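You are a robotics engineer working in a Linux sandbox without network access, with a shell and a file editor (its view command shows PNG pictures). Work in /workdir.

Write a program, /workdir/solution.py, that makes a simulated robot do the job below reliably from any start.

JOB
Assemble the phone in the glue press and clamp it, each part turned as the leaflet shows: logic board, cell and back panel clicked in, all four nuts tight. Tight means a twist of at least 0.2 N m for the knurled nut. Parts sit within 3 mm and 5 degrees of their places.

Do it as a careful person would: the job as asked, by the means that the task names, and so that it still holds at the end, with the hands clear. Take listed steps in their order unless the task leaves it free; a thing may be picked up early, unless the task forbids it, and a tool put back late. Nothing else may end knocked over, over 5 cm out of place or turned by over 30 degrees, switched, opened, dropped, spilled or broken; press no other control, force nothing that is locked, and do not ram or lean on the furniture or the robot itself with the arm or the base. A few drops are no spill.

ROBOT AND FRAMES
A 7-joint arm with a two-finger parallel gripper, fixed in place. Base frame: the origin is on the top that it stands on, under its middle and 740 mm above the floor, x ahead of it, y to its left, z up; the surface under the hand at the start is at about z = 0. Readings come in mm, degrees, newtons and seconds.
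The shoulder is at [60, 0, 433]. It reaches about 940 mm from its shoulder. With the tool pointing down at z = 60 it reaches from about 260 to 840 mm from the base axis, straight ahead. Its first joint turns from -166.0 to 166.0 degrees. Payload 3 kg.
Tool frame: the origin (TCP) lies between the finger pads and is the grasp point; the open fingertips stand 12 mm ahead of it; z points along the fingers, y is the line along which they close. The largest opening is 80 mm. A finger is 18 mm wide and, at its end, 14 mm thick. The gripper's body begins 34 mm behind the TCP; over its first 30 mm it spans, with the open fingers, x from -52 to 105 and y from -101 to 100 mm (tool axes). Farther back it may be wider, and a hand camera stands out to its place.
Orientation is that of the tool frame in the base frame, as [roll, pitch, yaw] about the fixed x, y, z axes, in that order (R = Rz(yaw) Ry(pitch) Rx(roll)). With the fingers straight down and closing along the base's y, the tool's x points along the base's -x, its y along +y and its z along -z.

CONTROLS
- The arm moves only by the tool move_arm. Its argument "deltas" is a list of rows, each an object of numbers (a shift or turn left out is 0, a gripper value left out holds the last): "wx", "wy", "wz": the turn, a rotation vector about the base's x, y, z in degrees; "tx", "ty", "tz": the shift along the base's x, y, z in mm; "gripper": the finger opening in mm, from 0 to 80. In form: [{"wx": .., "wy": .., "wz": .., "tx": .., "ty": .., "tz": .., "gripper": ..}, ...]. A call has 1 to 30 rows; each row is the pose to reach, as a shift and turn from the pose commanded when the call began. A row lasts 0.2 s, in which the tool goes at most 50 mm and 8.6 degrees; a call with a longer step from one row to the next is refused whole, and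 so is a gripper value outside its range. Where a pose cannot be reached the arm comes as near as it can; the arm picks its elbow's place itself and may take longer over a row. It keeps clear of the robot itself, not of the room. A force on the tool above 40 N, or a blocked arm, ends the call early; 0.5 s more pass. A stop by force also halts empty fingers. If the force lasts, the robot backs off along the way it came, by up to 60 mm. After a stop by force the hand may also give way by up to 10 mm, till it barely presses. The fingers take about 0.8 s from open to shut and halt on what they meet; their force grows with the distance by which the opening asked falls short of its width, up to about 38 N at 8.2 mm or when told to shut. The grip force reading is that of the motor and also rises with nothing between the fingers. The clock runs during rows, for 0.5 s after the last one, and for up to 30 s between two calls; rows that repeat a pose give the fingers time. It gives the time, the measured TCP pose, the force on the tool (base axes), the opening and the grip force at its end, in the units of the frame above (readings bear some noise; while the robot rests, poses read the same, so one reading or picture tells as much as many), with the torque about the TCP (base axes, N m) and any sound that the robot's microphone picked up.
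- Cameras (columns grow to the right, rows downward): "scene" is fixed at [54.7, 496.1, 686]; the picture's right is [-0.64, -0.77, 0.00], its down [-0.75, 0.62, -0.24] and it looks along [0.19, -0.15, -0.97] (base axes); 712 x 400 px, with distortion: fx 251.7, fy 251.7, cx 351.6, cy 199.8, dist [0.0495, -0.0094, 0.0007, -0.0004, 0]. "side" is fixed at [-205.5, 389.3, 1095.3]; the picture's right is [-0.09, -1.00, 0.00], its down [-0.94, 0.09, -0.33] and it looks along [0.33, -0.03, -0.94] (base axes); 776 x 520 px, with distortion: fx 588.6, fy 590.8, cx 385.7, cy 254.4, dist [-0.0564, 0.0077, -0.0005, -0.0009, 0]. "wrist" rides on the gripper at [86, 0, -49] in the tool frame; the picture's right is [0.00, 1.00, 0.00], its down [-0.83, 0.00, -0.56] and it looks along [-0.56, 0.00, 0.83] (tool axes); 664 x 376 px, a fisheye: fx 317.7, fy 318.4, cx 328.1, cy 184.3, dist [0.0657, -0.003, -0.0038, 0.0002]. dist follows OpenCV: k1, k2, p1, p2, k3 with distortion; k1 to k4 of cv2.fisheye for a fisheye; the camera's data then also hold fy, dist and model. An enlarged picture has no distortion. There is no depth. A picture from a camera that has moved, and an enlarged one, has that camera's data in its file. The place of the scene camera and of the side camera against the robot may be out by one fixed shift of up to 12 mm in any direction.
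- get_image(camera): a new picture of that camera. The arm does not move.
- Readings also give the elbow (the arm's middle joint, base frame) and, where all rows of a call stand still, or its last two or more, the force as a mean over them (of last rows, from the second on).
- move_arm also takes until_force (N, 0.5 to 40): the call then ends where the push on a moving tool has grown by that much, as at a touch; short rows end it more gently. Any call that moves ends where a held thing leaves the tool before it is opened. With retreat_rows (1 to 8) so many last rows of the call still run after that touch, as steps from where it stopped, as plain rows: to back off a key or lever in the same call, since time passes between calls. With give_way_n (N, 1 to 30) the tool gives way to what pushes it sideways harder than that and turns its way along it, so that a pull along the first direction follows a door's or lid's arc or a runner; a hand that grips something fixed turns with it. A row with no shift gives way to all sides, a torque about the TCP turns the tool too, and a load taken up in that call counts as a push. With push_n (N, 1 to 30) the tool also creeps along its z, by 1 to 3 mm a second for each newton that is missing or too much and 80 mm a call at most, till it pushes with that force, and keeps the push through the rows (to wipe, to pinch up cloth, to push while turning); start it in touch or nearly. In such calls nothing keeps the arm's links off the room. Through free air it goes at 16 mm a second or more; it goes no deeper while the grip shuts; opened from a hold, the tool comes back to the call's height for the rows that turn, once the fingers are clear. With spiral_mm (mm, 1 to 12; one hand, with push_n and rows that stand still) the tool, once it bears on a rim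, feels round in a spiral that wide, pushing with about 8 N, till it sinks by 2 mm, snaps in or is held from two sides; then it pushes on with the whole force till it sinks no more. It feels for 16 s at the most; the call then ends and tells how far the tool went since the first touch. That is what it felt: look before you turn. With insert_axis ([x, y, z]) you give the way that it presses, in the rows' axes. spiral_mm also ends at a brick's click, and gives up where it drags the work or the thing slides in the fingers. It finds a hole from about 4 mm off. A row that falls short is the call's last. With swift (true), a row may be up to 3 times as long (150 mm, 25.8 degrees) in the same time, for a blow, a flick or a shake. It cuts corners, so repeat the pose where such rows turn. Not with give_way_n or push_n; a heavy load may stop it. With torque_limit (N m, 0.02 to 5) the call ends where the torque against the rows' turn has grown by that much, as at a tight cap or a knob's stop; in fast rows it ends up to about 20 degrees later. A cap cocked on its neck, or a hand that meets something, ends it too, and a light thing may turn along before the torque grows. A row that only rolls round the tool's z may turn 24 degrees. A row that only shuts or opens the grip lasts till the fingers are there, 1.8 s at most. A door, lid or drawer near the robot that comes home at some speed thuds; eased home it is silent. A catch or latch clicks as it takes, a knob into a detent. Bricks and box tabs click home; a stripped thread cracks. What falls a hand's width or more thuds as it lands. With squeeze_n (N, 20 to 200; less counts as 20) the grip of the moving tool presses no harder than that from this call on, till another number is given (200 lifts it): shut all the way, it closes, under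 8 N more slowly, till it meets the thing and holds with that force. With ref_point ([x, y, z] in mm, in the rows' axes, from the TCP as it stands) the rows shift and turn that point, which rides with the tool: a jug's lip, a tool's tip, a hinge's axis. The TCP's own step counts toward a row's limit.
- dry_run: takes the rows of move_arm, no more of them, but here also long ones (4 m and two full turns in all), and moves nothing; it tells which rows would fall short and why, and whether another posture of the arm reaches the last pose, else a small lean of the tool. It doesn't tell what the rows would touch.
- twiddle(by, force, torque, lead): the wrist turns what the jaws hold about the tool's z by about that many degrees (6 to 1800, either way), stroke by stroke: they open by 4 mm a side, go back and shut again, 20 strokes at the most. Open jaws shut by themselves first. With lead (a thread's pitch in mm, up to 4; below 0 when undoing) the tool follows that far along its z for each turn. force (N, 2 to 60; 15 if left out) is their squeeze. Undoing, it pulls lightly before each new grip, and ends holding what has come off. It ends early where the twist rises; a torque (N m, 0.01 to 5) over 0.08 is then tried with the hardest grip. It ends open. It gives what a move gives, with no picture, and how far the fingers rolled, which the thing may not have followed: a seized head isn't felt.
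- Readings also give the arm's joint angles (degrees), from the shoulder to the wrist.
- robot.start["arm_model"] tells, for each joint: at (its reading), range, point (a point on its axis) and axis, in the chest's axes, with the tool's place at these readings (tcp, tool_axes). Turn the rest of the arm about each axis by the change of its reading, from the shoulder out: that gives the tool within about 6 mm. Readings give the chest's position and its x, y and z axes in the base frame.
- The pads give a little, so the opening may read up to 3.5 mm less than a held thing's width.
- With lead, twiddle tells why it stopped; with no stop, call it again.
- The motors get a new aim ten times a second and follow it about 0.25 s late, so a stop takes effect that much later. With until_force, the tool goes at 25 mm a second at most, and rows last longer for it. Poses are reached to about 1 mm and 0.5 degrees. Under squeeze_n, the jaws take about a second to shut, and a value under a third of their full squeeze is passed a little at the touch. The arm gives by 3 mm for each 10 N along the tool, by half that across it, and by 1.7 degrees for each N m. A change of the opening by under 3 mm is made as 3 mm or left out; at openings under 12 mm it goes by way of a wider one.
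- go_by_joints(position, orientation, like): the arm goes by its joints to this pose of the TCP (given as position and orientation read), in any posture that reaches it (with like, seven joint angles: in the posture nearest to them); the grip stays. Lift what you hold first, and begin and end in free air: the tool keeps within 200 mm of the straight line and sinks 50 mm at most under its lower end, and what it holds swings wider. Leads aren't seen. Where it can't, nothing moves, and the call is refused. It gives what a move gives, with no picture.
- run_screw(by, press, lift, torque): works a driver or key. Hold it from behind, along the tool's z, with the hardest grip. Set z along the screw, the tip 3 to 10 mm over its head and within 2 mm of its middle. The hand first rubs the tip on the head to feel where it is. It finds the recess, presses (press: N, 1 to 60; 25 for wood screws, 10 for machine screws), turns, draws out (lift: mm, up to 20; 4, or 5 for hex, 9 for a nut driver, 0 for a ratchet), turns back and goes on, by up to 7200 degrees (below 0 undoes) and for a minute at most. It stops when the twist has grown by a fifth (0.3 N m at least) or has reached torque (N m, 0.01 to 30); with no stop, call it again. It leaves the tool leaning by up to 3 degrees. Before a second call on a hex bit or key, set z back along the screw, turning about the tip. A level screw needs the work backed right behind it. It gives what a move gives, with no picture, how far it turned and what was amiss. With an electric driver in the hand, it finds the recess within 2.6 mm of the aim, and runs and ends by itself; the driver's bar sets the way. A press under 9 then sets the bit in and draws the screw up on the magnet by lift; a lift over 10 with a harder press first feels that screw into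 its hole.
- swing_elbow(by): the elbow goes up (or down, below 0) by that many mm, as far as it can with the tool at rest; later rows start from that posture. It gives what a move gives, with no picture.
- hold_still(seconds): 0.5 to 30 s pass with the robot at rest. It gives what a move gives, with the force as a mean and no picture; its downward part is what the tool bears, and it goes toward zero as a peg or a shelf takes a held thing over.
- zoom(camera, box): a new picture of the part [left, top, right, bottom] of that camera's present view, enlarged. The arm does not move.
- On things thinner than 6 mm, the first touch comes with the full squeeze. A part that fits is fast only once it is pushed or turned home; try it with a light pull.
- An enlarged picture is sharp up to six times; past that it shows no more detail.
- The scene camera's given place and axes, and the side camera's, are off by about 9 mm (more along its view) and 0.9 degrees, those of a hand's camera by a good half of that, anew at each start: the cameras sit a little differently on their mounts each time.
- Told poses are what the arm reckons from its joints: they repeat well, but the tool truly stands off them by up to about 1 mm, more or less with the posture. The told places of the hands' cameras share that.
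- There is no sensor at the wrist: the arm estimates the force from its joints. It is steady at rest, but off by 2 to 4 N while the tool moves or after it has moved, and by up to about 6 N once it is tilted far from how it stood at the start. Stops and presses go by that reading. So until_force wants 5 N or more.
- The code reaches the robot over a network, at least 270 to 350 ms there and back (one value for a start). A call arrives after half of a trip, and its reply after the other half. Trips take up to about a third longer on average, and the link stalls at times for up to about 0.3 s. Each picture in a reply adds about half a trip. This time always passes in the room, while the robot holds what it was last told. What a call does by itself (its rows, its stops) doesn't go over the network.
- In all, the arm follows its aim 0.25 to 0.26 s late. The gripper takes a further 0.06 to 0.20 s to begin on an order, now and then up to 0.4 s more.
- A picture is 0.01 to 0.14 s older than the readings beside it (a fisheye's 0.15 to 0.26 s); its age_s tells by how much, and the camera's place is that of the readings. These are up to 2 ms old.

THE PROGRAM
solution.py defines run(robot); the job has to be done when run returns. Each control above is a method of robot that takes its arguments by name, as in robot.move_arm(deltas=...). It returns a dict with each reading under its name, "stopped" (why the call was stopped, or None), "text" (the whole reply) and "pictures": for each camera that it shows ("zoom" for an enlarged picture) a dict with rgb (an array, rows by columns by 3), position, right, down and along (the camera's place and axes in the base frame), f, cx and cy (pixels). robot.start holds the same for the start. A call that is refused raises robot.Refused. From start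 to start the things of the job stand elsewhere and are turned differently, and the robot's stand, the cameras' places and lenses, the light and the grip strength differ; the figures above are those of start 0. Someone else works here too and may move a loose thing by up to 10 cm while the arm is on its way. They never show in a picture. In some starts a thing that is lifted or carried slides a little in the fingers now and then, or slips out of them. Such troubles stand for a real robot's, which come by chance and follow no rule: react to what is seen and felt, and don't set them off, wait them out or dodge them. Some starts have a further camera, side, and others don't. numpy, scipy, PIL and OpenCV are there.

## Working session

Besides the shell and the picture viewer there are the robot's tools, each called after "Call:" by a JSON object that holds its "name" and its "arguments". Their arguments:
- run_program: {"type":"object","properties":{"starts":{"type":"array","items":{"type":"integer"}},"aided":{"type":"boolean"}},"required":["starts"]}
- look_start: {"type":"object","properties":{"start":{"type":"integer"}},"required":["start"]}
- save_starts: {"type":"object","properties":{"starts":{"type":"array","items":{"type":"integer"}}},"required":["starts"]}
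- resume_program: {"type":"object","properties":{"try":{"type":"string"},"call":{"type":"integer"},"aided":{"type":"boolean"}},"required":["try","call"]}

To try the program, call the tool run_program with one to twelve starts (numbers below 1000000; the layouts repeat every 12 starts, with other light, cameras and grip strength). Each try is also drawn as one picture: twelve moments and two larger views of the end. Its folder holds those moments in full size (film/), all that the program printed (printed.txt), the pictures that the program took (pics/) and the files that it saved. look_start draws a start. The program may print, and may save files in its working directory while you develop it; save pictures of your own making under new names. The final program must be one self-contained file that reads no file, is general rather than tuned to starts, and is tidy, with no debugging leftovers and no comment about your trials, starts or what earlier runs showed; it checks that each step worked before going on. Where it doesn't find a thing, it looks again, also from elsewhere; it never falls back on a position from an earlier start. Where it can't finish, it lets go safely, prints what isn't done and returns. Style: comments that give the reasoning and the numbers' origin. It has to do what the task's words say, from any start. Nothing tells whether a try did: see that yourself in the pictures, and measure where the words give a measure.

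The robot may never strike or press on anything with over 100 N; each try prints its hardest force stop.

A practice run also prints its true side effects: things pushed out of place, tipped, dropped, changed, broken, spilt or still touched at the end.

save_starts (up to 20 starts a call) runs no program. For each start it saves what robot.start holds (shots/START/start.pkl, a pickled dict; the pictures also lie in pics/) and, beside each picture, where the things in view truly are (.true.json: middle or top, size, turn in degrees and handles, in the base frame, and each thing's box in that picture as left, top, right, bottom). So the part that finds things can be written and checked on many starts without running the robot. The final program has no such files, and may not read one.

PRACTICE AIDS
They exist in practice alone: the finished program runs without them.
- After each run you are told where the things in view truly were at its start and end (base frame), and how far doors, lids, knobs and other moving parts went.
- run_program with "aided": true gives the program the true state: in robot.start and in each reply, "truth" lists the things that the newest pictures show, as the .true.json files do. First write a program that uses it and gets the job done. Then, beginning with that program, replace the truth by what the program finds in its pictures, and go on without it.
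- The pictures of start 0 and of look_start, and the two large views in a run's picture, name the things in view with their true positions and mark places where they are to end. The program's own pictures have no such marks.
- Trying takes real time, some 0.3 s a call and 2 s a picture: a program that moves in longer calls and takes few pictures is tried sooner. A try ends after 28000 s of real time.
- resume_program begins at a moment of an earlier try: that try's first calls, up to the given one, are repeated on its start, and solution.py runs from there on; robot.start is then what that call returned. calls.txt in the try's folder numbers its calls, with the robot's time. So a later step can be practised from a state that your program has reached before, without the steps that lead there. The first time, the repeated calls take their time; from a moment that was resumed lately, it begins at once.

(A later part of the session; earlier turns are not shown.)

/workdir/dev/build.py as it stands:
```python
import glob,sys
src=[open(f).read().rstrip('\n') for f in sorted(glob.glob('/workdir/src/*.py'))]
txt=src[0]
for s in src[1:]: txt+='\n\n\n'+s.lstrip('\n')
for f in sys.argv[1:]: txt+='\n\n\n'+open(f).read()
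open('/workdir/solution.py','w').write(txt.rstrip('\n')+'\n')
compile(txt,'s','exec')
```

Call:
{"name": "run_program", "arguments": {"starts": [8,20,32,44,56,104], "aided": true}}

```text
start 8: the program ran to its end; ended at 576 s after 337 calls; force stops 0; side effects: none; picture: runs/041_start8/film.png
truly, at the start (base frame, mm): phone chassis middle [371.0, 118.0, 20.0], turned -80.0 degrees; rear camera middle [216.0, 133.0, 18.0], turned -80.0 degrees; buzzer motor middle [226.0, 73.0, 18.0], turned -80.0 degrees; ringer speaker middle [271.0, 142.0, 18.0], turned -80.0 degrees; port board middle [285.0, 83.0, 18.0], turned -80.0 degrees; pressure plate middle [241.0, -304.0, 21.0], turned -95.0 degrees; clamp bar middle [122.0, -254.0, 21.0], turned -95.0 degrees; clamp bar middle [116.0, -323.0, 21.0], turned -95.0 degrees; stop sleeve middle [404.0, -514.0, 12.0], turned -70.0 degrees; stop sleeve middle [412.0, -65.0, 12.0], turned -33.0 degrees; stop sleeve middle [497.0, -519.0, 12.0], turned 47.0 degrees; stop sleeve middle [239.0, -388.0, 20.0], turned -140.0 degrees; logic board middle [210.0, 202.0, 18.0], turned -80.0 degrees; pouch cell middle [207.0, 278.0, 18.0], turned -80.0 degrees; back panel middle [344.0, 276.0, 17.0], turned -80.0 degrees; knurled nut middle [318.0, -543.0, 7.0], turned 177.0 degrees
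truly, at the end (base frame, mm): phone chassis middle [371.0, 118.0, 20.0], turned -80.0 degrees; rear camera middle [216.0, 133.0, 18.0], turned -80.0 degrees; buzzer motor middle [226.0, 73.0, 18.0], turned -80.0 degrees; ringer speaker middle [271.0, 142.0, 18.0], turned -80.0 degrees; port board middle [285.0, 83.0, 18.0], turned -80.0 degrees; pressure plate middle [241.0, -304.0, 21.0], turned -95.0 degrees; clamp bar middle [230.0, -61.0, 40.0], turned -90.0 degrees; clamp bar middle [230.0, -138.0, 40.0], turned -90.0 degrees; stop sleeve middle [278.0, -62.0, 24.0], turned -10.0 degrees; stop sleeve middle [278.0, -139.0, 24.0], turned -164.0 degrees; stop sleeve middle [184.0, -138.0, 24.0], turned 77.0 degrees; stop sleeve middle [184.0, -62.0, 24.0], turned -81.0 degrees; logic board middle [210.0, 202.0, 18.0], turned -80.0 degrees; pouch cell middle [207.0, 278.0, 18.0], turned -80.0 degrees; back panel middle [344.0, 276.0, 17.0], turned -80.0 degrees; knurled nut middle [278.0, -138.0, 58.0], turned -73.0 degrees
Done.

start 20: the program ran to its end; ended at 711 s after 392 calls; force stops 0; side effects: none; picture: runs/041_start20/film.png
truly, at the start (base frame, mm): phone chassis middle [371.0, 118.0, 20.0], turned -80.0 degrees; rear camera middle [216.0, 133.0, 18.0], turned -80.0 degrees; buzzer motor middle [226.0, 73.0, 18.0], turned -80.0 degrees; ringer speaker middle [271.0, 142.0, 18.0], turned -80.0 degrees; port board middle [285.0, 83.0, 18.0], turned -80.0 degrees; pressure plate middle [241.0, -304.0, 21.0], turned -95.0 degrees; clamp bar middle [122.0, -254.0, 21.0], turned -95.0 degrees; clamp bar middle [116.0, -323.0, 21.0], turned -95.0 degrees; stop sleeve middle [404.0, -514.0, 12.0], turned -70.0 degrees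; stop sleeve middle [412.0, -65.0, 12.0], turned -33.0 degrees; stop sleeve middle [497.0, -519.0, 12.0], turned 47.0 degrees; stop sleeve middle [239.0, -388.0, 20.0], turned -140.0 degrees; logic board middle [210.0, 202.0, 18.0], turned -80.0 degrees; pouch cell middle [207.0, 278.0, 18.0], turned -80.0 degrees; back panel middle [344.0, 276.0, 17.0], turned -80.0 degrees; knurled nut middle [318.0, -543.0, 7.0], turned 177.0 degrees
truly, at the end (base frame, mm): phone chassis middle [371.0, 118.0, 20.0], turned -80.0 degrees; rear camera middle [216.0, 133.0, 18.0], turned -80.0 degrees; buzzer motor middle [226.0, 73.0, 18.0], turned -80.0 degrees; ringer speaker middle [271.0, 142.0, 18.0], turned -80.0 degrees; port board middle [285.0, 83.0, 18.0], turned -80.0 degrees; pressure plate middle [241.0, -304.0, 21.0], turned -95.0 degrees; clamp bar middle [231.0, -62.0, 40.0], turned -90.0 degrees; clamp bar middle [230.0, -138.0, 40.0], turned -90.0 degrees; stop sleeve middle [184.0, -62.0, 24.0], turned 91.0 degrees; stop sleeve middle [277.0, -139.0, 24.0], turned -163.0 degrees; stop sleeve middle [278.0, -63.0, 24.0], turned 107.0 degrees; stop sleeve middle [183.0, -138.0, 24.0], turned -81.0 degrees; logic board middle [210.0, 202.0, 18.0], turned -80.0 degrees; pouch cell middle [207.0, 278.0, 18.0], turned -80.0 degrees; back panel middle [344.0, 276.0, 17.0], turned -80.0 degrees; knurled nut middle [278.0, -138.0, 58.0], turned -44.0 degrees
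sleeve in its place: it has to be taken another way
sleeve in its place: it has to be taken another way
sleeve in its place: it has to be taken another way
sleeve in its place: it has to be taken another way
nut in its place: it has slipped out of the fingers
Done.

start 32: the program ran to its end; ended at 677 s after 378 calls; force stops 0; side effects: none; picture: runs/041_start32/film.png
truly, at the start (base frame, mm): phone chassis middle [371.0, 118.0, 20.0], turned -80.0 degrees; rear camera middle [216.0, 133.0, 18.0], turned -80.0 degrees; buzzer motor middle [226.0, 73.0, 18.0], turned -80.0 degrees; ringer speaker middle [271.0, 142.0, 18.0], turned -80.0 degrees; port board middle [285.0, 83.0, 18.0], turned -80.0 degrees; pressure plate middle [241.0, -304.0, 21.0], turned -95.0 degrees; clamp bar middle [122.0, -254.0, 21.0], turned -95.0 degrees; clamp bar middle [116.0, -323.0, 21.0], turned -95.0 degrees; stop sleeve middle [404.0, -514.0, 12.0], turned -70.0 degrees; stop sleeve middle [412.0, -65.0, 12.0], turned -33.0 degrees; stop sleeve middle [497.0, -519.0, 12.0], turned 47.0 degrees; stop sleeve middle [239.0, -388.0, 20.0], turned -140.0 degrees; logic board middle [210.0, 202.0, 18.0], turned -80.0 degrees; pouch cell middle [207.0, 278.0, 18.0], turned -80.0 degrees; back panel middle [344.0, 276.0, 17.0], turned -80.0 degrees; knurled nut middle [318.0, -543.0, 7.0], turned 177.0 degrees
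truly, at the end (base frame, mm): phone chassis middle [371.0, 118.0, 20.0], turned -80.0 degrees; rear camera middle [216.0, 133.0, 18.0], turned -80.0 degrees; buzzer motor middle [226.0, 73.0, 18.0], turned -80.0 degrees; ringer speaker middle [271.0, 142.0, 18.0], turned -80.0 degrees; port board middle [285.0, 83.0, 18.0], turned -80.0 degrees; pressure plate middle [241.0, -304.0, 21.0], turned -95.0 degrees; clamp bar middle [231.0, -62.0, 40.0], turned -90.0 degrees; clamp bar middle [230.0, -138.0, 40.0], turned -90.0 degrees; stop sleeve middle [279.0, -62.0, 24.0], turned -10.0 degrees; stop sleeve middle [278.0, -138.0, 24.0], turned -24.0 degrees; stop sleeve middle [184.0, -137.0, 24.0], turned 117.0 degrees; stop sleeve middle [184.0, -62.0, 24.0], turned -82.0 degrees; logic board middle [210.0, 202.0, 18.0], turned -80.0 degrees; pouch cell middle [207.0, 278.0, 18.0], turned -80.0 degrees; back panel middle [344.0, 276.0, 17.0], turned -80.0 degrees; knurled nut middle [184.0, -62.0, 58.0], turned -63.0 degrees
sleeve in its place: it is not where it was seen
Done.

start 44: the program ran to its end; ended at 724 s after 417 calls; force stops 0; side effects: none; picture: runs/041_start44/film.png
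truly, at the start (base frame, mm): phone chassis middle [371.0, 118.0, 20.0], turned -80.0 degrees; rear camera middle [216.0, 133.0, 18.0], turned -80.0 degrees; buzzer motor middle [226.0, 73.0, 18.0], turned -80.0 degrees; ringer speaker middle [271.0, 142.0, 18.0], turned -80.0 degrees; port board middle [285.0, 83.0, 18.0], turned -80.0 degrees; pressure plate middle [241.0, -304.0, 21.0], turned -95.0 degrees; clamp bar middle [122.0, -254.0, 21.0], turned -95.0 degrees; clamp bar middle [116.0, -323.0, 21.0], turned -95.0 degrees; stop sleeve middle [404.0, -514.0, 12.0], turned -70.0 degrees; stop sleeve middle [412.0, -65.0, 12.0], turned -33.0 degrees; stop sleeve middle [497.0, -519.0, 12.0], turned 47.0 degrees; stop sleeve middle [239.0, -388.0, 20.0], turned -140.0 degrees; logic board middle [210.0, 202.0, 18.0], turned -80.0 degrees; pouch cell middle [207.0, 278.0, 18.0], turned -80.0 degrees; back panel middle [344.0, 276.0, 17.0], turned -80.0 degrees; knurled nut middle [318.0, -543.0, 7.0], turned 177.0 degrees
truly, at the end (base frame, mm): phone chassis middle [371.0, 118.0, 20.0], turned -80.0 degrees; rear camera middle [216.0, 133.0, 18.0], turned -80.0 degrees; buzzer motor middle [226.0, 73.0, 18.0], turned -80.0 degrees; ringer speaker middle [271.0, 142.0, 18.0], turned -80.0 degrees; port board middle [285.0, 83.0, 18.0], turned -80.0 degrees; pressure plate middle [241.0, -304.0, 21.0], turned -95.0 degrees; clamp bar middle [231.0, -63.0, 40.0], turned -90.0 degrees; clamp bar middle [231.0, -139.0, 40.0], turned -90.0 degrees; stop sleeve middle [184.0, -62.0, 24.0], turned -30.0 degrees; stop sleeve middle [278.0, -138.0, 24.0], turned 46.0 degrees; stop sleeve middle [278.0, -62.0, 24.0], turned 97.0 degrees; stop sleeve middle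 [184.0, -138.0, 24.0], turned -81.0 degrees; logic board middle [210.0, 202.0, 18.0], turned -80.0 degrees; pouch cell middle [207.0, 278.0, 18.0], turned -80.0 degrees; back panel middle [344.0, 276.0, 17.0], turned -80.0 degrees; knurled nut middle [278.0, -138.0, 58.0], turned 46.0 degrees
sleeve in its place: the fingers did not shut on it
sleeve in its place: it is not where it was seen
nut in its place: it has to be taken another way
nut in its place: it has to be taken another way
Done.

start 56: the program ran to its end; ended at 671 s after 374 calls; force stops 0; side effects: none; picture: runs/041_start56/film.png
truly, at the start (base frame, mm): phone chassis middle [371.0, 118.0, 20.0], turned -80.0 degrees; rear camera middle [216.0, 133.0, 18.0], turned -80.0 degrees; buzzer motor middle [226.0, 73.0, 18.0], turned -80.0 degrees; ringer speaker middle [271.0, 142.0, 18.0], turned -80.0 degrees; port board middle [285.0, 83.0, 18.0], turned -80.0 degrees; pressure plate middle [241.0, -304.0, 21.0], turned -95.0 degrees; clamp bar middle [122.0, -254.0, 21.0], turned -95.0 degrees; clamp bar middle [116.0, -323.0, 21.0], turned -95.0 degrees; stop sleeve middle [404.0, -514.0, 12.0], turned -70.0 degrees; stop sleeve middle [412.0, -65.0, 12.0], turned -33.0 degrees; stop sleeve middle [497.0, -519.0, 12.0], turned 47.0 degrees; stop sleeve middle [239.0, -388.0, 20.0], turned -140.0 degrees; logic board middle [210.0, 202.0, 18.0], turned -80.0 degrees; pouch cell middle [207.0, 278.0, 18.0], turned -80.0 degrees; back panel middle [344.0, 276.0, 17.0], turned -80.0 degrees; knurled nut middle [318.0, -543.0, 7.0], turned 177.0 degrees
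truly, at the end (base frame, mm): phone chassis middle [371.0, 118.0, 20.0], turned -80.0 degrees; rear camera middle [216.0, 133.0, 18.0], turned -80.0 degrees; buzzer motor middle [226.0, 73.0, 18.0], turned -80.0 degrees; ringer speaker middle [271.0, 142.0, 18.0], turned -80.0 degrees; port board middle [285.0, 83.0, 18.0], turned -80.0 degrees; pressure plate middle [241.0, -304.0, 21.0], turned -95.0 degrees; clamp bar middle [231.0, -62.0, 40.0], turned -90.0 degrees; clamp bar middle [231.0, -138.0, 40.0], turned -90.0 degrees; stop sleeve middle [278.0, -62.0, 24.0], turned -40.0 degrees; stop sleeve middle [278.0, -138.0, 24.0], turned 46.0 degrees; stop sleeve middle [183.0, -137.0, 24.0], turned 77.0 degrees; stop sleeve middle [183.0, -62.0, 24.0], turned -91.0 degrees; logic board middle [210.0, 202.0, 18.0], turned -80.0 degrees; pouch cell middle [207.0, 278.0, 18.0], turned -80.0 degrees; back panel middle [344.0, 276.0, 17.0], turned -80.0 degrees; knurled nut middle [184.0, -62.0, 58.0], turned 24.0 degrees
nut in its place: it has to be taken another way
nut in its place: it has to be taken another way
Done.

start 104: the program ran to its end; ended at 632 s after 358 calls; force stops 0; side effects: none; picture: runs/041_start104/film.png
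truly, at the start (base frame, mm): phone chassis middle [371.0, 118.0, 20.0], turned -80.0 degrees; rear camera middle [216.0, 133.0, 18.0], turned -80.0 degrees; buzzer motor middle [226.0, 73.0, 18.0], turned -80.0 degrees; ringer speaker middle [271.0, 142.0, 18.0], turned -80.0 degrees; port board middle [285.0, 83.0, 18.0], turned -80.0 degrees; pressure plate middle [241.0, -304.0, 21.0], turned -95.0 degrees; clamp bar middle [122.0, -254.0, 21.0], turned -95.0 degrees; clamp bar middle [116.0, -323.0, 21.0], turned -95.0 degrees; stop sleeve middle [404.0, -514.0, 12.0], turned -70.0 degrees; stop sleeve middle [412.0, -65.0, 12.0], turned -33.0 degrees; stop sleeve middle [497.0, -519.0, 12.0], turned 47.0 degrees; stop sleeve middle [239.0, -388.0, 20.0], turned -140.0 degrees; logic board middle [210.0, 202.0, 18.0], turned -80.0 degrees; pouch cell middle [207.0, 278.0, 18.0], turned -80.0 degrees; back panel middle [344.0, 276.0, 17.0], turned -80.0 degrees; knurled nut middle [318.0, -543.0, 7.0], turned 177.0 degrees
truly, at the end (base frame, mm): phone chassis middle [371.0, 118.0, 20.0], turned -80.0 degrees; rear camera middle [216.0, 133.0, 18.0], turned -80.0 degrees; buzzer motor middle [226.0, 73.0, 18.0], turned -80.0 degrees; ringer speaker middle [271.0, 142.0, 18.0], turned -80.0 degrees; port board middle [285.0, 83.0, 18.0], turned -80.0 degrees; pressure plate middle [241.0, -304.0, 21.0], turned -95.0 degrees; clamp bar middle [231.0, -62.0, 40.0], turned -90.0 degrees; clamp bar middle [231.0, -139.0, 40.0], turned -90.0 degrees; stop sleeve middle [184.0, -138.0, 24.0], turned 51.0 degrees; stop sleeve middle [278.0, -139.0, 24.0], turned -164.0 degrees; stop sleeve middle [278.0, -62.0, 24.0], turned -24.0 degrees; stop sleeve middle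 [183.0, -62.0, 24.0], turned -81.0 degrees; logic board middle [210.0, 202.0, 18.0], turned -80.0 degrees; pouch cell middle [207.0, 278.0, 18.0], turned -80.0 degrees; back panel middle [344.0, 276.0, 17.0], turned -80.0 degrees; knurled nut middle [184.0, -62.0, 58.0], turned -163.0 degrees
nut in its place: it has to be taken another way
Done.
```

```bash
cd /workdir; python3 dev/build.py; for r in 041_start8 041_start20 041_start32 041_start44 041_start56 041_start104; do echo "=== $r"; n=$(grep -n "== done nut" runs/$r/log.txt | sed -n 2p | cut -d: -f1); tail -n +$n runs/$r/log.txt | grep "way_to_put\|take nut\|release\|raised\|set_aside\|REFUSED\|== done\|measure_hold\|route" | cut -c1-170 | sed 's/!REFUSED go_by_joints it found no way there; nothing/REF/' | awk '/REF/{c++; last=$0; next} {if(c){print "   REFx" c, last; c=0}; print}' | head -32; done
```

```text
=== 041_start8
 265    473 == done nut in its place real 370 cpu 63
 265    473 take nut
 275    498  way_to_put -> cost 6.9 lean 35 drop 0.0 q [ -27   24   -1  171  -11   20 -176] 
 280    506  measure_hold -> True [280] [ 1.05 -0.37 -0.05 -0.12  0.05 -0.  ] sup[0.83]/1 sure 0.00
 293    523  release [ 0.6   0.8   0.57  0.15 -0.12 30.04]
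 296    526 == done nut in its place real 408 cpu 72
 296    526 take nut
 309    555  way_to_put -> cost 1.9 lean 8 drop 0.0 q [-31  25  -1 168   1  -6  -2] 
 313    560  measure_hold -> True [313] [ 0.7   1.36 -0.78 -0.34 -0.49  0.  ] sup[0.87]/1 sure 0.00
 318    568  release [ -0.43   0.16  -0.45   0.14   0.07 109.86]
 321    571 == done nut in its place real 438 cpu 76
=== 041_start20
 318    586 == done nut in its place real 434 cpu 79
 318    586 take nut
 329    612  way_to_put -> cost 6.8 lean 35 drop 0.0 q [ -27   24   -1  170  -12   21 -175] 
 334    620  measure_hold -> True [334] [ 1.77 -0.01  0.45 -0.18  0.05 -0.  ] sup[0.33, 0.58, 0.6]/9 sure 0.00
 347    637  release [ 0.92  1.51  0.65  0.2  -0.09 30.02]
 350    640 == done nut in its place real 477 cpu 89
 350    640 take nut
 361    662  ! grasp raised Trouble('it has slipped out of the fingers')
 361    662 ! take raised Trouble('it has slipped out of the fingers')
 366    668 take nut
 376    690  way_to_put -> cost 1.9 lean 8 drop 0.0 q [-31  25  -1 168   1  -6  -2] 
 380    695  measure_hold -> True [380] [ 1.03 -1.2   0.35 -0.92 -0.19  0.  ] sup[0.85]/1 sure 0.00
 385    702  release [ -0.26   0.13   0.34   0.06  -0.1  139.94]
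 388    706 == done nut in its place real 521 cpu 98
=== 041_start32
 292    544 == done nut in its place real 423 cpu 88
 292    544 take nut
 308    579  way_to_put -> cost 6.8 lean 35 drop 0.0 q [ -26   24   -1  170  -11   21 -175] 
 312    584  measure_hold -> True [312] [-0.12 -0.4  -0.46 -1.04 -2.18  0.02] sup[0.89]/1 sure 0.00
 326    603  way_to_put -> cost 7.2 lean 37 drop 1.6 q [ -25   25    0  169  -10   24 -175] 
 328    605  measure_hold -> True [328] [-0.13  0.3  -0.07  0.16  0.27  0.  ] sup[0.89]/1 sure 0.00
 338    619  release [  0.05   0.31   1.71  -0.16   0.09 110.05]
 341    622 == done nut in its place real 480 cpu 98
 341    622 take nut
 358    653  way_to_put -> cost 1.8 lean 8 drop 0.0 q [-32  25   0 168   0  -6  -2] 
 363    661  measure_hold -> True [363] [ 0.12 -0.71  0.24 -0.34  0.53 -0.  ] sup[0.81]/1 sure 0.00
 368    669  release [  -0.43    0.06    0.14   -0.1    -0.06 -149.86]
 371    672 == done nut in its place real 509 cpu 102
=== 041_start44
 318    538 == done nut in its place real 435 cpu 95
 318    538 take nut
 328    563  way_to_put -> NONE 
 328    563 set_aside
 328    563  way_to_put -> cost 3.8 lean 30 drop 0.0 q [ -66   65    0   76    2   69 -176] 
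 332    574  release [-0.  0.  0.  0.  0. -0.]
 336    580 take nut
 346    602  way_to_put -> cost 7.7 lean 30 drop 0.0 q [ -26   24   -3  170  -61   20 -155] 
   REFx3  349    607  REF [-46.1, 17.5, 14.9, 149.8, -36.3, 45.8, -187.5] [ -66.   21.   32.  172.  -68.   34. -153.] [185. -62. 1
 349    607  way_to_put -> cost 11.7 lean 30 drop 0.0 q [ -26   24   -3  170  -61   20 -155] 
   REFx3  351    612  REF [-41.3, -12.1, 19.0, 171.9, -20.7, 49.2, -195.3] [ -66.   21.   32.  172.  -68.   34. -153.] [185. -62. 
 351    612  way_to_put -> cost 15.7 lean 30 drop 0.0 q [ -26   24   -3  170  -61   20 -155] 
 351    612 set_aside
 351    612  way_to_put -> cost 3.9 lean 30 drop 0.0 q [ -71   60    1   88   26   56 -150] 
 355    626  release [-0.  0.  0.  0.  0.  0.]
 359    632 take nut
 371    657  way_to_put -> cost 7.0 lean 35 drop 0.0 q [ -27   24    0  171    7   20 -183] 
 376    664  measure_hold -> True [376] [ 0.14 -0.02  0.1  -0.31 -0.06  0.  ] sup[0.43, 0.57, 0.58]/9 sure 0.00
 383    674  release [-0.24  0.43 -0.35  0.01  0.18 20.22]
 386    678 == done nut in its place real 538 cpu 126
 386    678 take nut
 396    699  way_to_put -> cost 1.8 lean 8 drop 0.0 q [-32  25   0 168   0  -5  -2] 
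 400    706  measure_hold -> True [400] [ 0.27 -0.75 -0.04  0.26  0.29  0.  ] sup[0.85]/1 sure 0.00
 407    716  release [  -0.09   -0.09   -0.12    0.01   -0.2  -130.09]
 410    719 == done nut in its place real 569 cpu 132
=== 041_start56
 270    487 == done nut in its place real 362 cpu 56
 270    487 take nut
 280    510  way_to_put -> NONE 
 280    510 set_aside
 280    510  way_to_put -> cost 1.7 lean 16 drop 0.0 q [ -65   57    0   93    2   47 -176] 
 284    522  release [ 0. -0.  0. -0.  0. -0.]
 288    529 take nut
 298    549  way_to_put -> NONE 
 298    549 set_aside
 298    549  way_to_put -> cost 1.7 lean 16 drop 0.0 q [ -67   55    1   98   20   38 -144] 
 302    560  release [ 0.  0.  0. -0.  0. -0.]
 306    566 take nut
 316    589  way_to_put -> cost 6.9 lean 16 drop 0.0 q [ -24   32  -19  162 -118   -5  -84] 
 321    599  measure_hold -> True [321] [-0.06 -0.08  0.08 -0.14 -0.    0.  ] sup[0.73, 0.45, 0.46]/9 sure 0.00
 330    613  release [   0.32    0.32    0.21    0.03    0.2  -139.84]
 333    616 == done nut in its place real 447 cpu 76
 333    616 take nut
 344    639  way_to_put -> cost 1.9 lean 8 drop 0.0 q [-32  25   0 168   0  -6  -2] 
 348    644  measure_hold -> True [348] [-0.83  0.57  0.1   0.48  0.2   0.  ] sup[0.83]/1 sure 0.00
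 361    662  release [ -0.06   0.51   0.34  -0.08   0.14 -50.04]
 364    666 == done nut in its place real 480 cpu 80
=== 041_start104
 241    437 == done nut in its place real 349 cpu 57
 241    437 take nut
 257    468  way_to_put -> cost 7.4 lean 16 drop 0.0 q [ -24   32  -18  162 -119   -4  -83] 
   REFx12  267    492  REF [17.0, -19.2, -47.1, 172.2, -54.3, 26.2, -137.4] [  -4.   30.  -37.  166. -110.  -13.  -91.] [183. -61. 
 267    492  way_to_put -> cost 11.4 lean 16 drop 0.0 q [ -24   32  -18  162 -119   -4  -83] 
   REFx12  274    509  REF [-7.9, -35.4, -16.6, 164.7, -24.7, 53.0, -169.6] [  -4.   30.  -37.  166. -110.  -13.  -91.] [183. -61. 
 274    509  way_to_put -> cost 15.4 lean 16 drop 0.0 q [ -24   32  -18  162 -119   -4  -83] 
 274    509 set_aside
 274    509  way_to_put -> cost 1.7 lean 16 drop 0.0 q [ -65   57    0   93    2   46 -176] 
 278    524  release [ 0.  0.  0. -0.  0.  0.]
 282    531 take nut
 295    564  way_to_put -> cost 7.2 lean 46 drop 0.0 q [-27  27   0 163   3  35  -1] 
 299    570  measure_hold -> True [299] [-0.39  0.96  0.06 -0.01 -0.54  0.  ] sup[0.85]/1 sure 0.00
 304    578  release [ 0.07  0.13 -0.29  0.09 -0.08 20.04]
 307    581 == done nut in its place real 450 cpu 82
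 307    581 take nut
 318    606  way_to_put -> cost 1.9 lean 8 drop 0.0 q [-32  25   0 168   0  -5  -2] 
 323    613  measure_hold -> True [323] [-0.18  0.35  0.17  0.69  0.42  0.  ] sup[0.82]/1 sure 0.00
 330    623  release [-0.01 -0.21  0.04 -0.13  0.11 19.95]
 333    627 == done nut in its place real 480 cpu 87
```

```bash
cd /workdir && n=$(grep -n "== done sleeve" runs/041_start20/log.txt | sed -n 2p | cut -d: -f1); tail -n +$n runs/041_start20/log.txt | cut -c1-190 | grep -v "measure_press\|inspect" | head -90
```

```text
 155    323 == done sleeve in its place real 265 cpu 60
 155    323 way_to_take -> cost 9.7 lean 35 drop 0.0 q [ -65   60    2   87   38   55 -142] w 15.09 [  -0.   -1.   28. -180.   35.  -90.] 
 155    323 way_to_take -> cost 13.8 lean 37 drop 0.0 q [ -25   37    5  144  120   34 -181] w 15.09 [  0.  -1.  32. 180.  35. -50.] 
 155    323 take sleeve
 155    323  way_to_take -> cost 9.7 lean 35 drop 0.0 q [ -65   60    2   87   38   55 -142] w 15.09 [  -0.   -1.   28. -180.   35.  -90.] 
 159    331  measure -> True [159] [ 403.85 -514.95   -0.36   -0.09    0.05  -39.76] sup[0.15, 0.84, 0.85]/23 sure 0.76  
 161    334  measure -> True [159, 161] [ 403.85 -515.11   -0.02   -0.05   -0.04  -39.76] sup[0.1, 0.82, 0.81]/23 sure 0.74  
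 164    341  settle -> False [-0.16 -0.2   0.12] [0.1  0.19 0.07] 
 166    344  grasp -> gap 13.90 15.09 33.50 
 166    344 put
 166    344  way_to_put -> cost 7.2 lean 35 drop 2.3 q [ -26   34   -2  166  -16   15 -172] 
 170    350  measure_hold -> True [170] [-0.67 -2.62 -0.2   1.07  0.19  0.  ] sup[0.62, 0.65, 0.85]/9 sure 0.00
 181    363  settle -> False [ 0.61 -0.15 -0.48] [ 0.02  0.01 -0.1 ] 
 182    369  release [  0.19   1.33   2.02  -0.08   0.06 159.96]
 185    372 == done sleeve in its place real 299 cpu 65
 185    372 take sleeve
 185    372  way_to_take -> cost 1.5 lean 2 drop 0.0 q [-16  39   4 152   2 -11 -25] w 15.09 [ -0.  -0.  25. 180.   0. -80.] 
 188    379  measure -> True [188] [411.71 -65.39   0.16   0.01   0.11 -89.89] sup[0.18, 0.86, 0.86]/23 sure 0.80  
 190    382  measure -> True [188, 190] [411.57 -65.16   0.54   0.03  -0.02 -89.89] sup[0.1, 0.88, 0.9]/23 sure 0.82  
 193    389  settle -> False [-0.21 -0.11 -0.34] [-0.08  0.01  0.19] 
 195    393  grasp -> gap 13.90 15.09 32.50 
 195    393 put
 195    393  way_to_put -> cost 1.2 lean 0 drop 0.0 q [-32  39   0 166   0 -26  87] 
 199    399  measure_hold -> True [199] [-0.67 -1.34  0.31 -0.16  0.15 -0.  ] sup[0.84]/1 sure 0.00
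 204    405  settle -> False [-0.09  0.15  0.1 ] [ 0.11 -0.01  0.09] 
 205    411  . move_arm  along as the tool got  [ 276.8 -138.8   37.1] [-0.2  0.8  0.1] gap 13.90
 206    412  . move_arm  along as the tool got  [ 276.8 -138.8   37.1] [-0.2  0.8 -0.1] gap 13.90
 206    412  release [   0.2    -0.08    1.1    -0.09   -0.06 -129.91]
 209    416 == done sleeve in its place real 326 cpu 68
 209    416 way_to_take -> cost 4.6 lean 7 drop 0.0 q [-56  36  -5 161   4 -11 -59] w 20.00 [  -0.   54.   17. -180.   -8.  -90.] 
 209    416 way_to_take -> cost 4.8 lean 24 drop 0.0 q [-75  35  -4 145 -76  22   2] w 20.00 [  -0.   -0.   18. -180.  -24.  -90.] 
 209    416 take bar
 209    416  way_to_take -> cost 4.6 lean 7 drop 0.0 q [-56  36  -5 161   4 -11 -59] w 20.00 [  -0.   54.   17. -180.   -8.  -90.] 
 212    423  measure -> True [212] [ 121.87 -253.45   15.49   -0.01   -0.25  -94.78] sup[0.98, 0.99, 0.99]/3 sure 0.99  
 214    425  measure -> True [212, 214] [ 121.9  -253.6    15.52    0.22   -0.24  -94.9 ] sup[0.99, 0.99, 0.99]/3 sure 0.99  
 217    431  settle -> False [-0.33  0.16 -0.17] [-0.06  0.03 -0.06] 
 219    434  grasp -> gap 19.20 20.00 33.20 
 219    434 put
 219    434  way_to_put -> cost 2.3 lean 8 drop 0.0 q [-10  33  -2 169   2 -14 -14] 
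 223    439  measure_hold -> True [223] [-0.02  0.64  0.38 -0.1   0.49  0.28] sup[0.88]/1 sure 0.00
 226    443  settle -> False [-0.14  0.06  0.03] [ 0.15 -0.22 -0.  ] 
 227    447  . move_arm  along as the tool got  [284.5 -61.8  51.5] [ 0.6 -1.9  0. ] gap 19.20
 228    448  release [-0.2   0.59  0.21  0.12  0.16 -0.1 ]
 231    452 == done bar in its place real 347 cpu 69
 231    452 take bar
 231    452  way_to_take -> cost 2.9 lean 1 drop 0.0 q [-71  38   0 155   0 -14 -66] w 20.00 [ -0.  54.  15. 180.   0. -90.] 
 234    456  measure -> True [234] [ 115.97 -323.09   15.33    0.09   -0.28  -94.85] sup[0.98, 0.98, 0.98]/3 sure 0.98  
 236    458  measure -> True [234, 236] [ 116.03 -323.15   15.38    0.24   -0.2   -94.91] sup[0.98, 0.98, 0.99]/3 sure 0.98  
 239    464  settle -> False [-0.1  -0.15  0.19] [-0.08  0.15 -0.2 ] 
 241    468  grasp -> gap 19.40 20.00 32.80 
 241    468 put
 241    468  way_to_put -> cost 1.0 lean 0 drop 0.0 q [-31  35   0 168   0 -23 -31] 
 245    472  measure_hold -> True [245] [ 0.28  1.5  -2.31  2.02  0.46  0.04] sup[0.98]/1 sure 0.00
 256    486  settle -> False [ 0.01 -0.21  0.33] [-0.13 -0.06  0.13] 
 257    490  . move_arm  along as the tool got  [ 284.5 -137.6   50.6] [ 1.9  0.  -0.6] gap 19.40
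 258    491  . move_arm  along as the tool got  [ 284.4 -137.9   50.6] [ 1.7 -0.8 -0.3] gap 19.40
 258    491  release [ 0.47  0.33 -0.22  0.06 -0.13  0.13]
 261    494 == done bar in its place real 373 cpu 70
 261    494 way_to_take -> cost 2.7 lean 16 drop 0.0 q [-75  39   0 135   2  22   3] w 25.75 [  -0.    0.   23. -180.  -16. -170.] 
 261    494 way_to_take -> cost 3.3 lean 16 drop 0.0 q [-62  56  -1  96 -16  42 -29] w 25.75 [  -1.   -0.   23.  180.  -16. -110.] 
 261    494 way_to_take -> cost 2.7 lean 16 drop 0.0 q [-70  42   0 127   4  27   6] w 25.75 [  -0.    0.   23. -180.  -16. -170.] 
 261    494 way_to_take -> cost 3.3 lean 15 drop 0.0 q [-45  54  -2 103 -34  25 -66] w 25.75 [ -0.  -1.  23. 180. -16. -40.] 
 261    494 take nut
 261    494  way_to_take -> cost 2.7 lean 16 drop 0.0 q [-70  42   0 127   4  27   6] w 25.75 [  -0.    0.   23. -180.  -16. -170.] 
 265    503  measure -> True [265] [ 214.46 -428.18    7.95    0.01   -0.01  -89.89] sup[0.8, 0.79, 0.79]/22 sure 0.81  
 267    506  measure -> True [265, 267] [ 214.47 -428.27    8.09    0.01   -0.11  -89.89] sup[0.77, 0.79, 0.78]/22 sure 0.79  
 270    514  settle -> False [-0.26 -0.39  0.09] [-0.09 -0.02  0.29] 
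 272    518  grasp -> gap 24.30 25.75 32.80 
 272    518 put
 272    518  way_to_put -> cost 1.8 lean 16 drop 0.0 q [-19  25  -5 162 -86  12  23] 
 276    523  measure_hold -> True [276] [ 0.05 -0.59  0.02 -0.31  0.05 -0.  ] sup[0.8]/1 sure 0.00
 287    537  settle -> False [0.39 0.24 0.11] [-0.07  0.2   0.29] 
 288    539  . move_arm  along as the tool got  [277.8 -61.7  74.5] [-1.7 -1.   1.3] gap 24.30
 289    540  release [ -0.31   0.11   0.21   0.04   0.21 120.19]
 292    544 == done nut in its place real 406 cpu 75
 292    544 way_to_take -> cost 3.1 lean 16 drop 0.0 q [ -75   39    0  135    2   22 -177] w 25.75 [ -0.  -1.  23. 180.  16.  10.] 
 292    544 way_to_take -> cost 3.7 lean 16 drop 0.0 q [ -66   52    3  107   42   18 -105] w 25.75 [  -0.    0.   23. -180.   16.  -90.] 
 292    544 way_to_take -> cost 3.8 lean 15 drop 0.0 q [-45  54  -2 103 -34  25 -66] w 25.75 [ -0.  -1.  23. 180. -16. -40.] 
 292    544 take nut
 292    544  way_to_take -> cost 3.1 lean 16 drop 0.0 q [ -75   39    0  135    2   22 -177] w 25.75 [ -0.  -1.  23. 180.  16.  10.] 
 295    553  measure -> True [295] [ 168.29 -396.02    8.33    0.03    0.04  -89.89] sup[0.81, 0.81, 0.81]/22 sure 0.81  
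 297    556  measure -> True [295, 297] [ 168.22 -396.11    8.24    0.03   -0.04  -89.89] sup[0.87, 0.87, 0.92]/3 sure 0.87  
 302    564  settle -> False [-0.09 -0.36  0.24] [ 0.13  0.05 -0.11] 
 304    568  grasp -> gap 24.30 25.75 32.90 
 304    568 put
 304    568  way_to_put -> cost 2.3 lean 16 drop 0.0 q [ -52   25   -6  165  -95   11 -142] 
 308    572  measure_hold -> True [308] [ 0.32 -0.62  0.33 -0.07  0.37 -0.  ] sup[0.43, 0.41, 0.48]/9 sure 0.00
 313    579  settle -> False [-0.13  0.02 -0.13] [ 0.12 -0.17  0.17] 
 314    581  . move_arm  along as the tool got  [ 183.8 -137.8   74.6] [ 0.5 -0.2  1.8] gap 24.30
 315    583  . move_arm  along as the tool got  [ 183.8 -137.8   74.6] [ 0.7 -0.7 -0.7] gap 24.10
```

```bash
cd /workdir && n=$(grep -n "== done sleeve" runs/041_start20/log.txt | sed -n 2p | cut -d: -f1); head -n $n runs/041_start20/log.txt | tail -n +3 | cut -c1-170 | grep -v "measure_press\|inspect\|settle\|^.\{12\}way_to_take" | head -80
```

```text
  12     23 !REFUSED go_by_joints it found no way there; nothing [-39.4, 0.0, 12.0, 165.4, -1.1, 22.1, 25.9] [-137.   23.   79.  172.  -82.   23.  -38.] [ 274. -135.  162
  16     31 calibrate_camera -> [ 4.57 -0.8  -8.17 -0.08  0.23 -0.52] [ 231.22 -100.47   -0.03    0.      0.    -89.89] sup[0.9, 0.95, 0.94]/5 sure 0.00 
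  37     60 survey -> [19, 21, 23, 25, 27, 29, 31, 33, 35, 37] [('back', 345, 275, 16, -80, 0), ('chas', 372, 118, 16, -80, 0), ('pres', 242, -305, 16, -95, 0), ('cell', 
  37     60 == start real 113 cpu 37
  37     60 take sleeve
  37     60  way_to_take -> cost 2.3 lean 7 drop 0.0 q [-50  63   0  80  -1  43  -9] w 15.09 [  -0.   -0.   26. -180.   -8. -130.] 
  40     95  measure -> True [40] [ 497.33 -519.08    0.15    0.08   -0.19  -89.89] sup[0.89, 0.89, 0.89]/21 sure 0.82  
  42     98  measure -> True [40, 42] [ 497.41 -518.92    0.02    0.13   -0.18  -89.89] sup[0.1, 0.88, 0.88]/23 sure 0.79  
  47    110  grasp -> gap 13.90 15.09 32.90 
  47    110 put
  47    110  way_to_put -> NONE 
  47    110 set_aside
  47    110  way_to_put -> cost 0.7 lean 8 drop 0.0 q [-50  64   0  79   0  45   0] 
  47    110  way_to_take -> cost 2.4 lean 8 drop 0.0 q [-50  64   0  79   0  45   0] w 15.09 [  -0.    0.   26.  180.   -8. -140.] 
  50    118  . move_arm  along as the tool got  [ 497.4 -519.3   26.4] [-0.3  0.4  0.1] gap 13.90
  51    120  . move_arm  along as the tool got  [ 497.8 -519.8   26.4] [0.  0.  0.3] gap 13.90
  51    120  release [ 0. -0.  0.  0.  0.  0.]
  55    126 take sleeve
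  55    126  way_to_take -> cost 2.3 lean 7 drop 0.0 q [-57  55   0  99   9  31  45] w 15.09 [  -0.    0.   26. -180.   -8.  160.] 
  58    130  measure -> True [58] [ 404.04 -513.88    0.16    0.1    -0.24  -89.89] sup[0.27, 0.87, 0.87]/23 sure 0.82  
  60    132  measure -> True [58, 60] [ 404.2  -513.92    0.21    0.03   -0.26  -89.89] sup[0.09, 0.85, 0.83]/23 sure 0.77  
  65    143  grasp -> gap 13.90 15.09 33.30 
  65    143 put
  65    143  way_to_put -> NONE 
  65    143 set_aside
  65    143  way_to_put -> cost 0.7 lean 8 drop 0.0 q [-56  55   0  97   1  35   3] 
  65    143  way_to_take -> cost 2.4 lean 8 drop 0.0 q [-56  55   0  97   1  36   3] w 15.09 [  -0.    0.   26. -180.   -8. -150.] 
  68    152  . move_arm  along as the tool got  [ 403.9 -513.5   26.7] [ 0.3 -1.4  0.3] gap 13.90
  69    153  . move_arm  along as the tool got  [ 404.1 -513.6   26.6] [ 1.  -0.2 -0.4] gap 13.90
  69    153  release [ 0. -0.  0.  0.  0.  0.]
  73    160 take sleeve
  73    160  way_to_take -> cost 2.4 lean 7 drop 0.0 q [ -56   55    0   97    1   35 -177] w 15.09 [ -0.  -0.  26. 180.   8. -20.] 
  76    167  measure -> True [76] [ 404.67 -514.26    0.17    0.05    0.05  -39.76] sup[0.2, 0.86, 0.86]/23 sure 0.77  
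  78    170  measure -> True [76, 78] [ 404.59 -514.27    0.21   -0.05    0.1   -39.76] sup[0.19, 0.87, 0.88]/23 sure 0.78  
  83    181  grasp -> gap 13.90 15.09 32.80 
  83    181 put
  83    181  way_to_put -> NONE 
  83    181 set_aside
  83    181  way_to_put -> cost 0.7 lean 8 drop 0.0 q [ -56   56    0   97    1   36 -177] 
  83    181  way_to_take -> cost 2.4 lean 8 drop 0.0 q [ -56   53    0  108   -2   11 -174] w 15.09 [  0.  -0.  26. 180.  -8. -20.] 
  86    189  . move_arm  along as the tool got  [ 404.2 -515.    26.5] [-0.3 -0.2  1.1] gap 13.90
  87    191  . move_arm  along as the tool got  [ 403.8 -514.7   26.5] [ 0.1 -0.3  1. ] gap 13.90
  87    191  release [ 0. -0.  0. -0.  0.  0.]
  91    197 take sleeve
  91    197  way_to_take -> cost 2.4 lean 8 drop 0.0 q [ -50   64    0   78    2   45 -172] w 15.09 [ -0.  -0.  26. 180.   8.  40.] 
  94    200  measure -> True [94] [ 498.01 -519.99   -0.06   -0.14   -0.    -99.68] sup[0.08, 0.89, 0.89]/23 sure 0.79  
  96    203  measure -> True [94, 96] [ 498.   -520.04   -0.01   -0.18   -0.02  -99.68] sup[0.13, 0.87, 0.87]/23 sure 0.77  
 101    214  grasp -> gap 13.90 15.09 32.60 
 101    214 put
 101    214  way_to_put -> NONE 
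 101    214 set_aside
 101    214  way_to_put -> cost 0.7 lean 8 drop 0.0 q [-51  60   1  90  13  25 -62] 
 101    214  way_to_take -> cost 2.4 lean 8 drop 0.0 q [ -50   60    0   93    0   20 -180] w 15.09 [  0.   0.  26. 180.  -8.  50.] 
 104    225  . move_arm  along as the tool got  [ 498.  -519.9   26.4] [ 0.9 -1.4  0.3] gap 13.90
 105    226  . move_arm  along as the tool got  [ 499.1 -520.4   26.5] [ 0.3 -1.3  0.5] gap 13.90
 106    228  . move_arm  along as the tool got  [ 499.1 -520.7   26.5] [ 0.6 -1.3  0.4] gap 13.90
 106    228  release [ 0. -0.  0. -0.  0.  0.]
 110    234 take sleeve
 110    234  way_to_take -> cost 2.4 lean 8 drop 0.0 q [ -50   60    0   93    0   20 -180] w 15.09 [ -0.   0.  26. 180.  -8. 170.] 
 113    241  measure -> True [113] [ 499.35 -520.76    0.13   -0.02   -0.09  140.2 ] sup[0.91, 0.91, 0.91]/21 sure 0.83  
 115    244  measure -> True [113, 115] [ 499.33 -520.87    0.23    0.11   -0.08  140.2 ] sup[0.13, 0.82, 0.73]/23 sure 0.74  
 120    255  grasp -> gap 14.10 15.09 33.20 
 120    255 put
 120    255  way_to_put -> cost 2.0 lean 8 drop 0.0 q [-23  37   3 168  -4 -18  23] 
 125    265  measure_hold -> True [125] [ 0.63  0.87  0.33 -0.19  0.05 -0.  ] sup[0.94]/1 sure 0.00
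 129    275  . move_arm  along as the tool got  [277.4 -62.4  38.5] [ 1.  -0.7 -1. ] gap 13.90
 130    276  . move_arm  along as the tool got  [277.5 -62.5  38.4] [ 0.7 -0.7 -1.5] gap 13.90
 130    276  release [ 0.63 -0.02  0.41 -0.23  0.2  60.1 ]
 133    280 == done sleeve in its place real 237 cpu 55
 133    280 take sleeve
 133    280  way_to_take -> cost 4.7 lean 24 drop 0.0 q [ -67   41    0  127    9   35 -175] w 15.09 [ -0.  -0.  28. 180.  24.  10.] 
 136    290  measure -> True [136] [ 239.1  -388.24    8.22   -0.01    0.02  -89.89] sup[0.18, 0.77, 0.77]/23 sure 0.71  
 138    293  measure -> True [136, 138] [ 239.02 -388.35    8.12   -0.03    0.04  -89.89] sup[0.17, 0.83, 0.89]/23 sure 0.76  
 143    304  grasp -> gap 14.10 15.09 33.20 
 143    304 put
 143    304  way_to_put -> cost 3.3 lean 24 drop 0.0 q [ -50   34   -6  161  -66   11 -148] 
 147    308  measure_hold -> True [147] [ 0.64  0.46  0.52  0.11 -0.1  -0.  ] sup[0.47, 0.77, 0.78]/9 sure 0.00
 151    318  . move_arm  along as the tool got  [ 183.3 -137.6   39.3] [0.4 0.4 0.1] gap 14.10
 152    319  . move_arm  along as the tool got  [ 183.3 -137.6   39.3] [0.8 0.3 0.3] gap 14.10
 152    319  release [-0.05 -0.08  0.91 -0.1  -0.09 60.04]
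```

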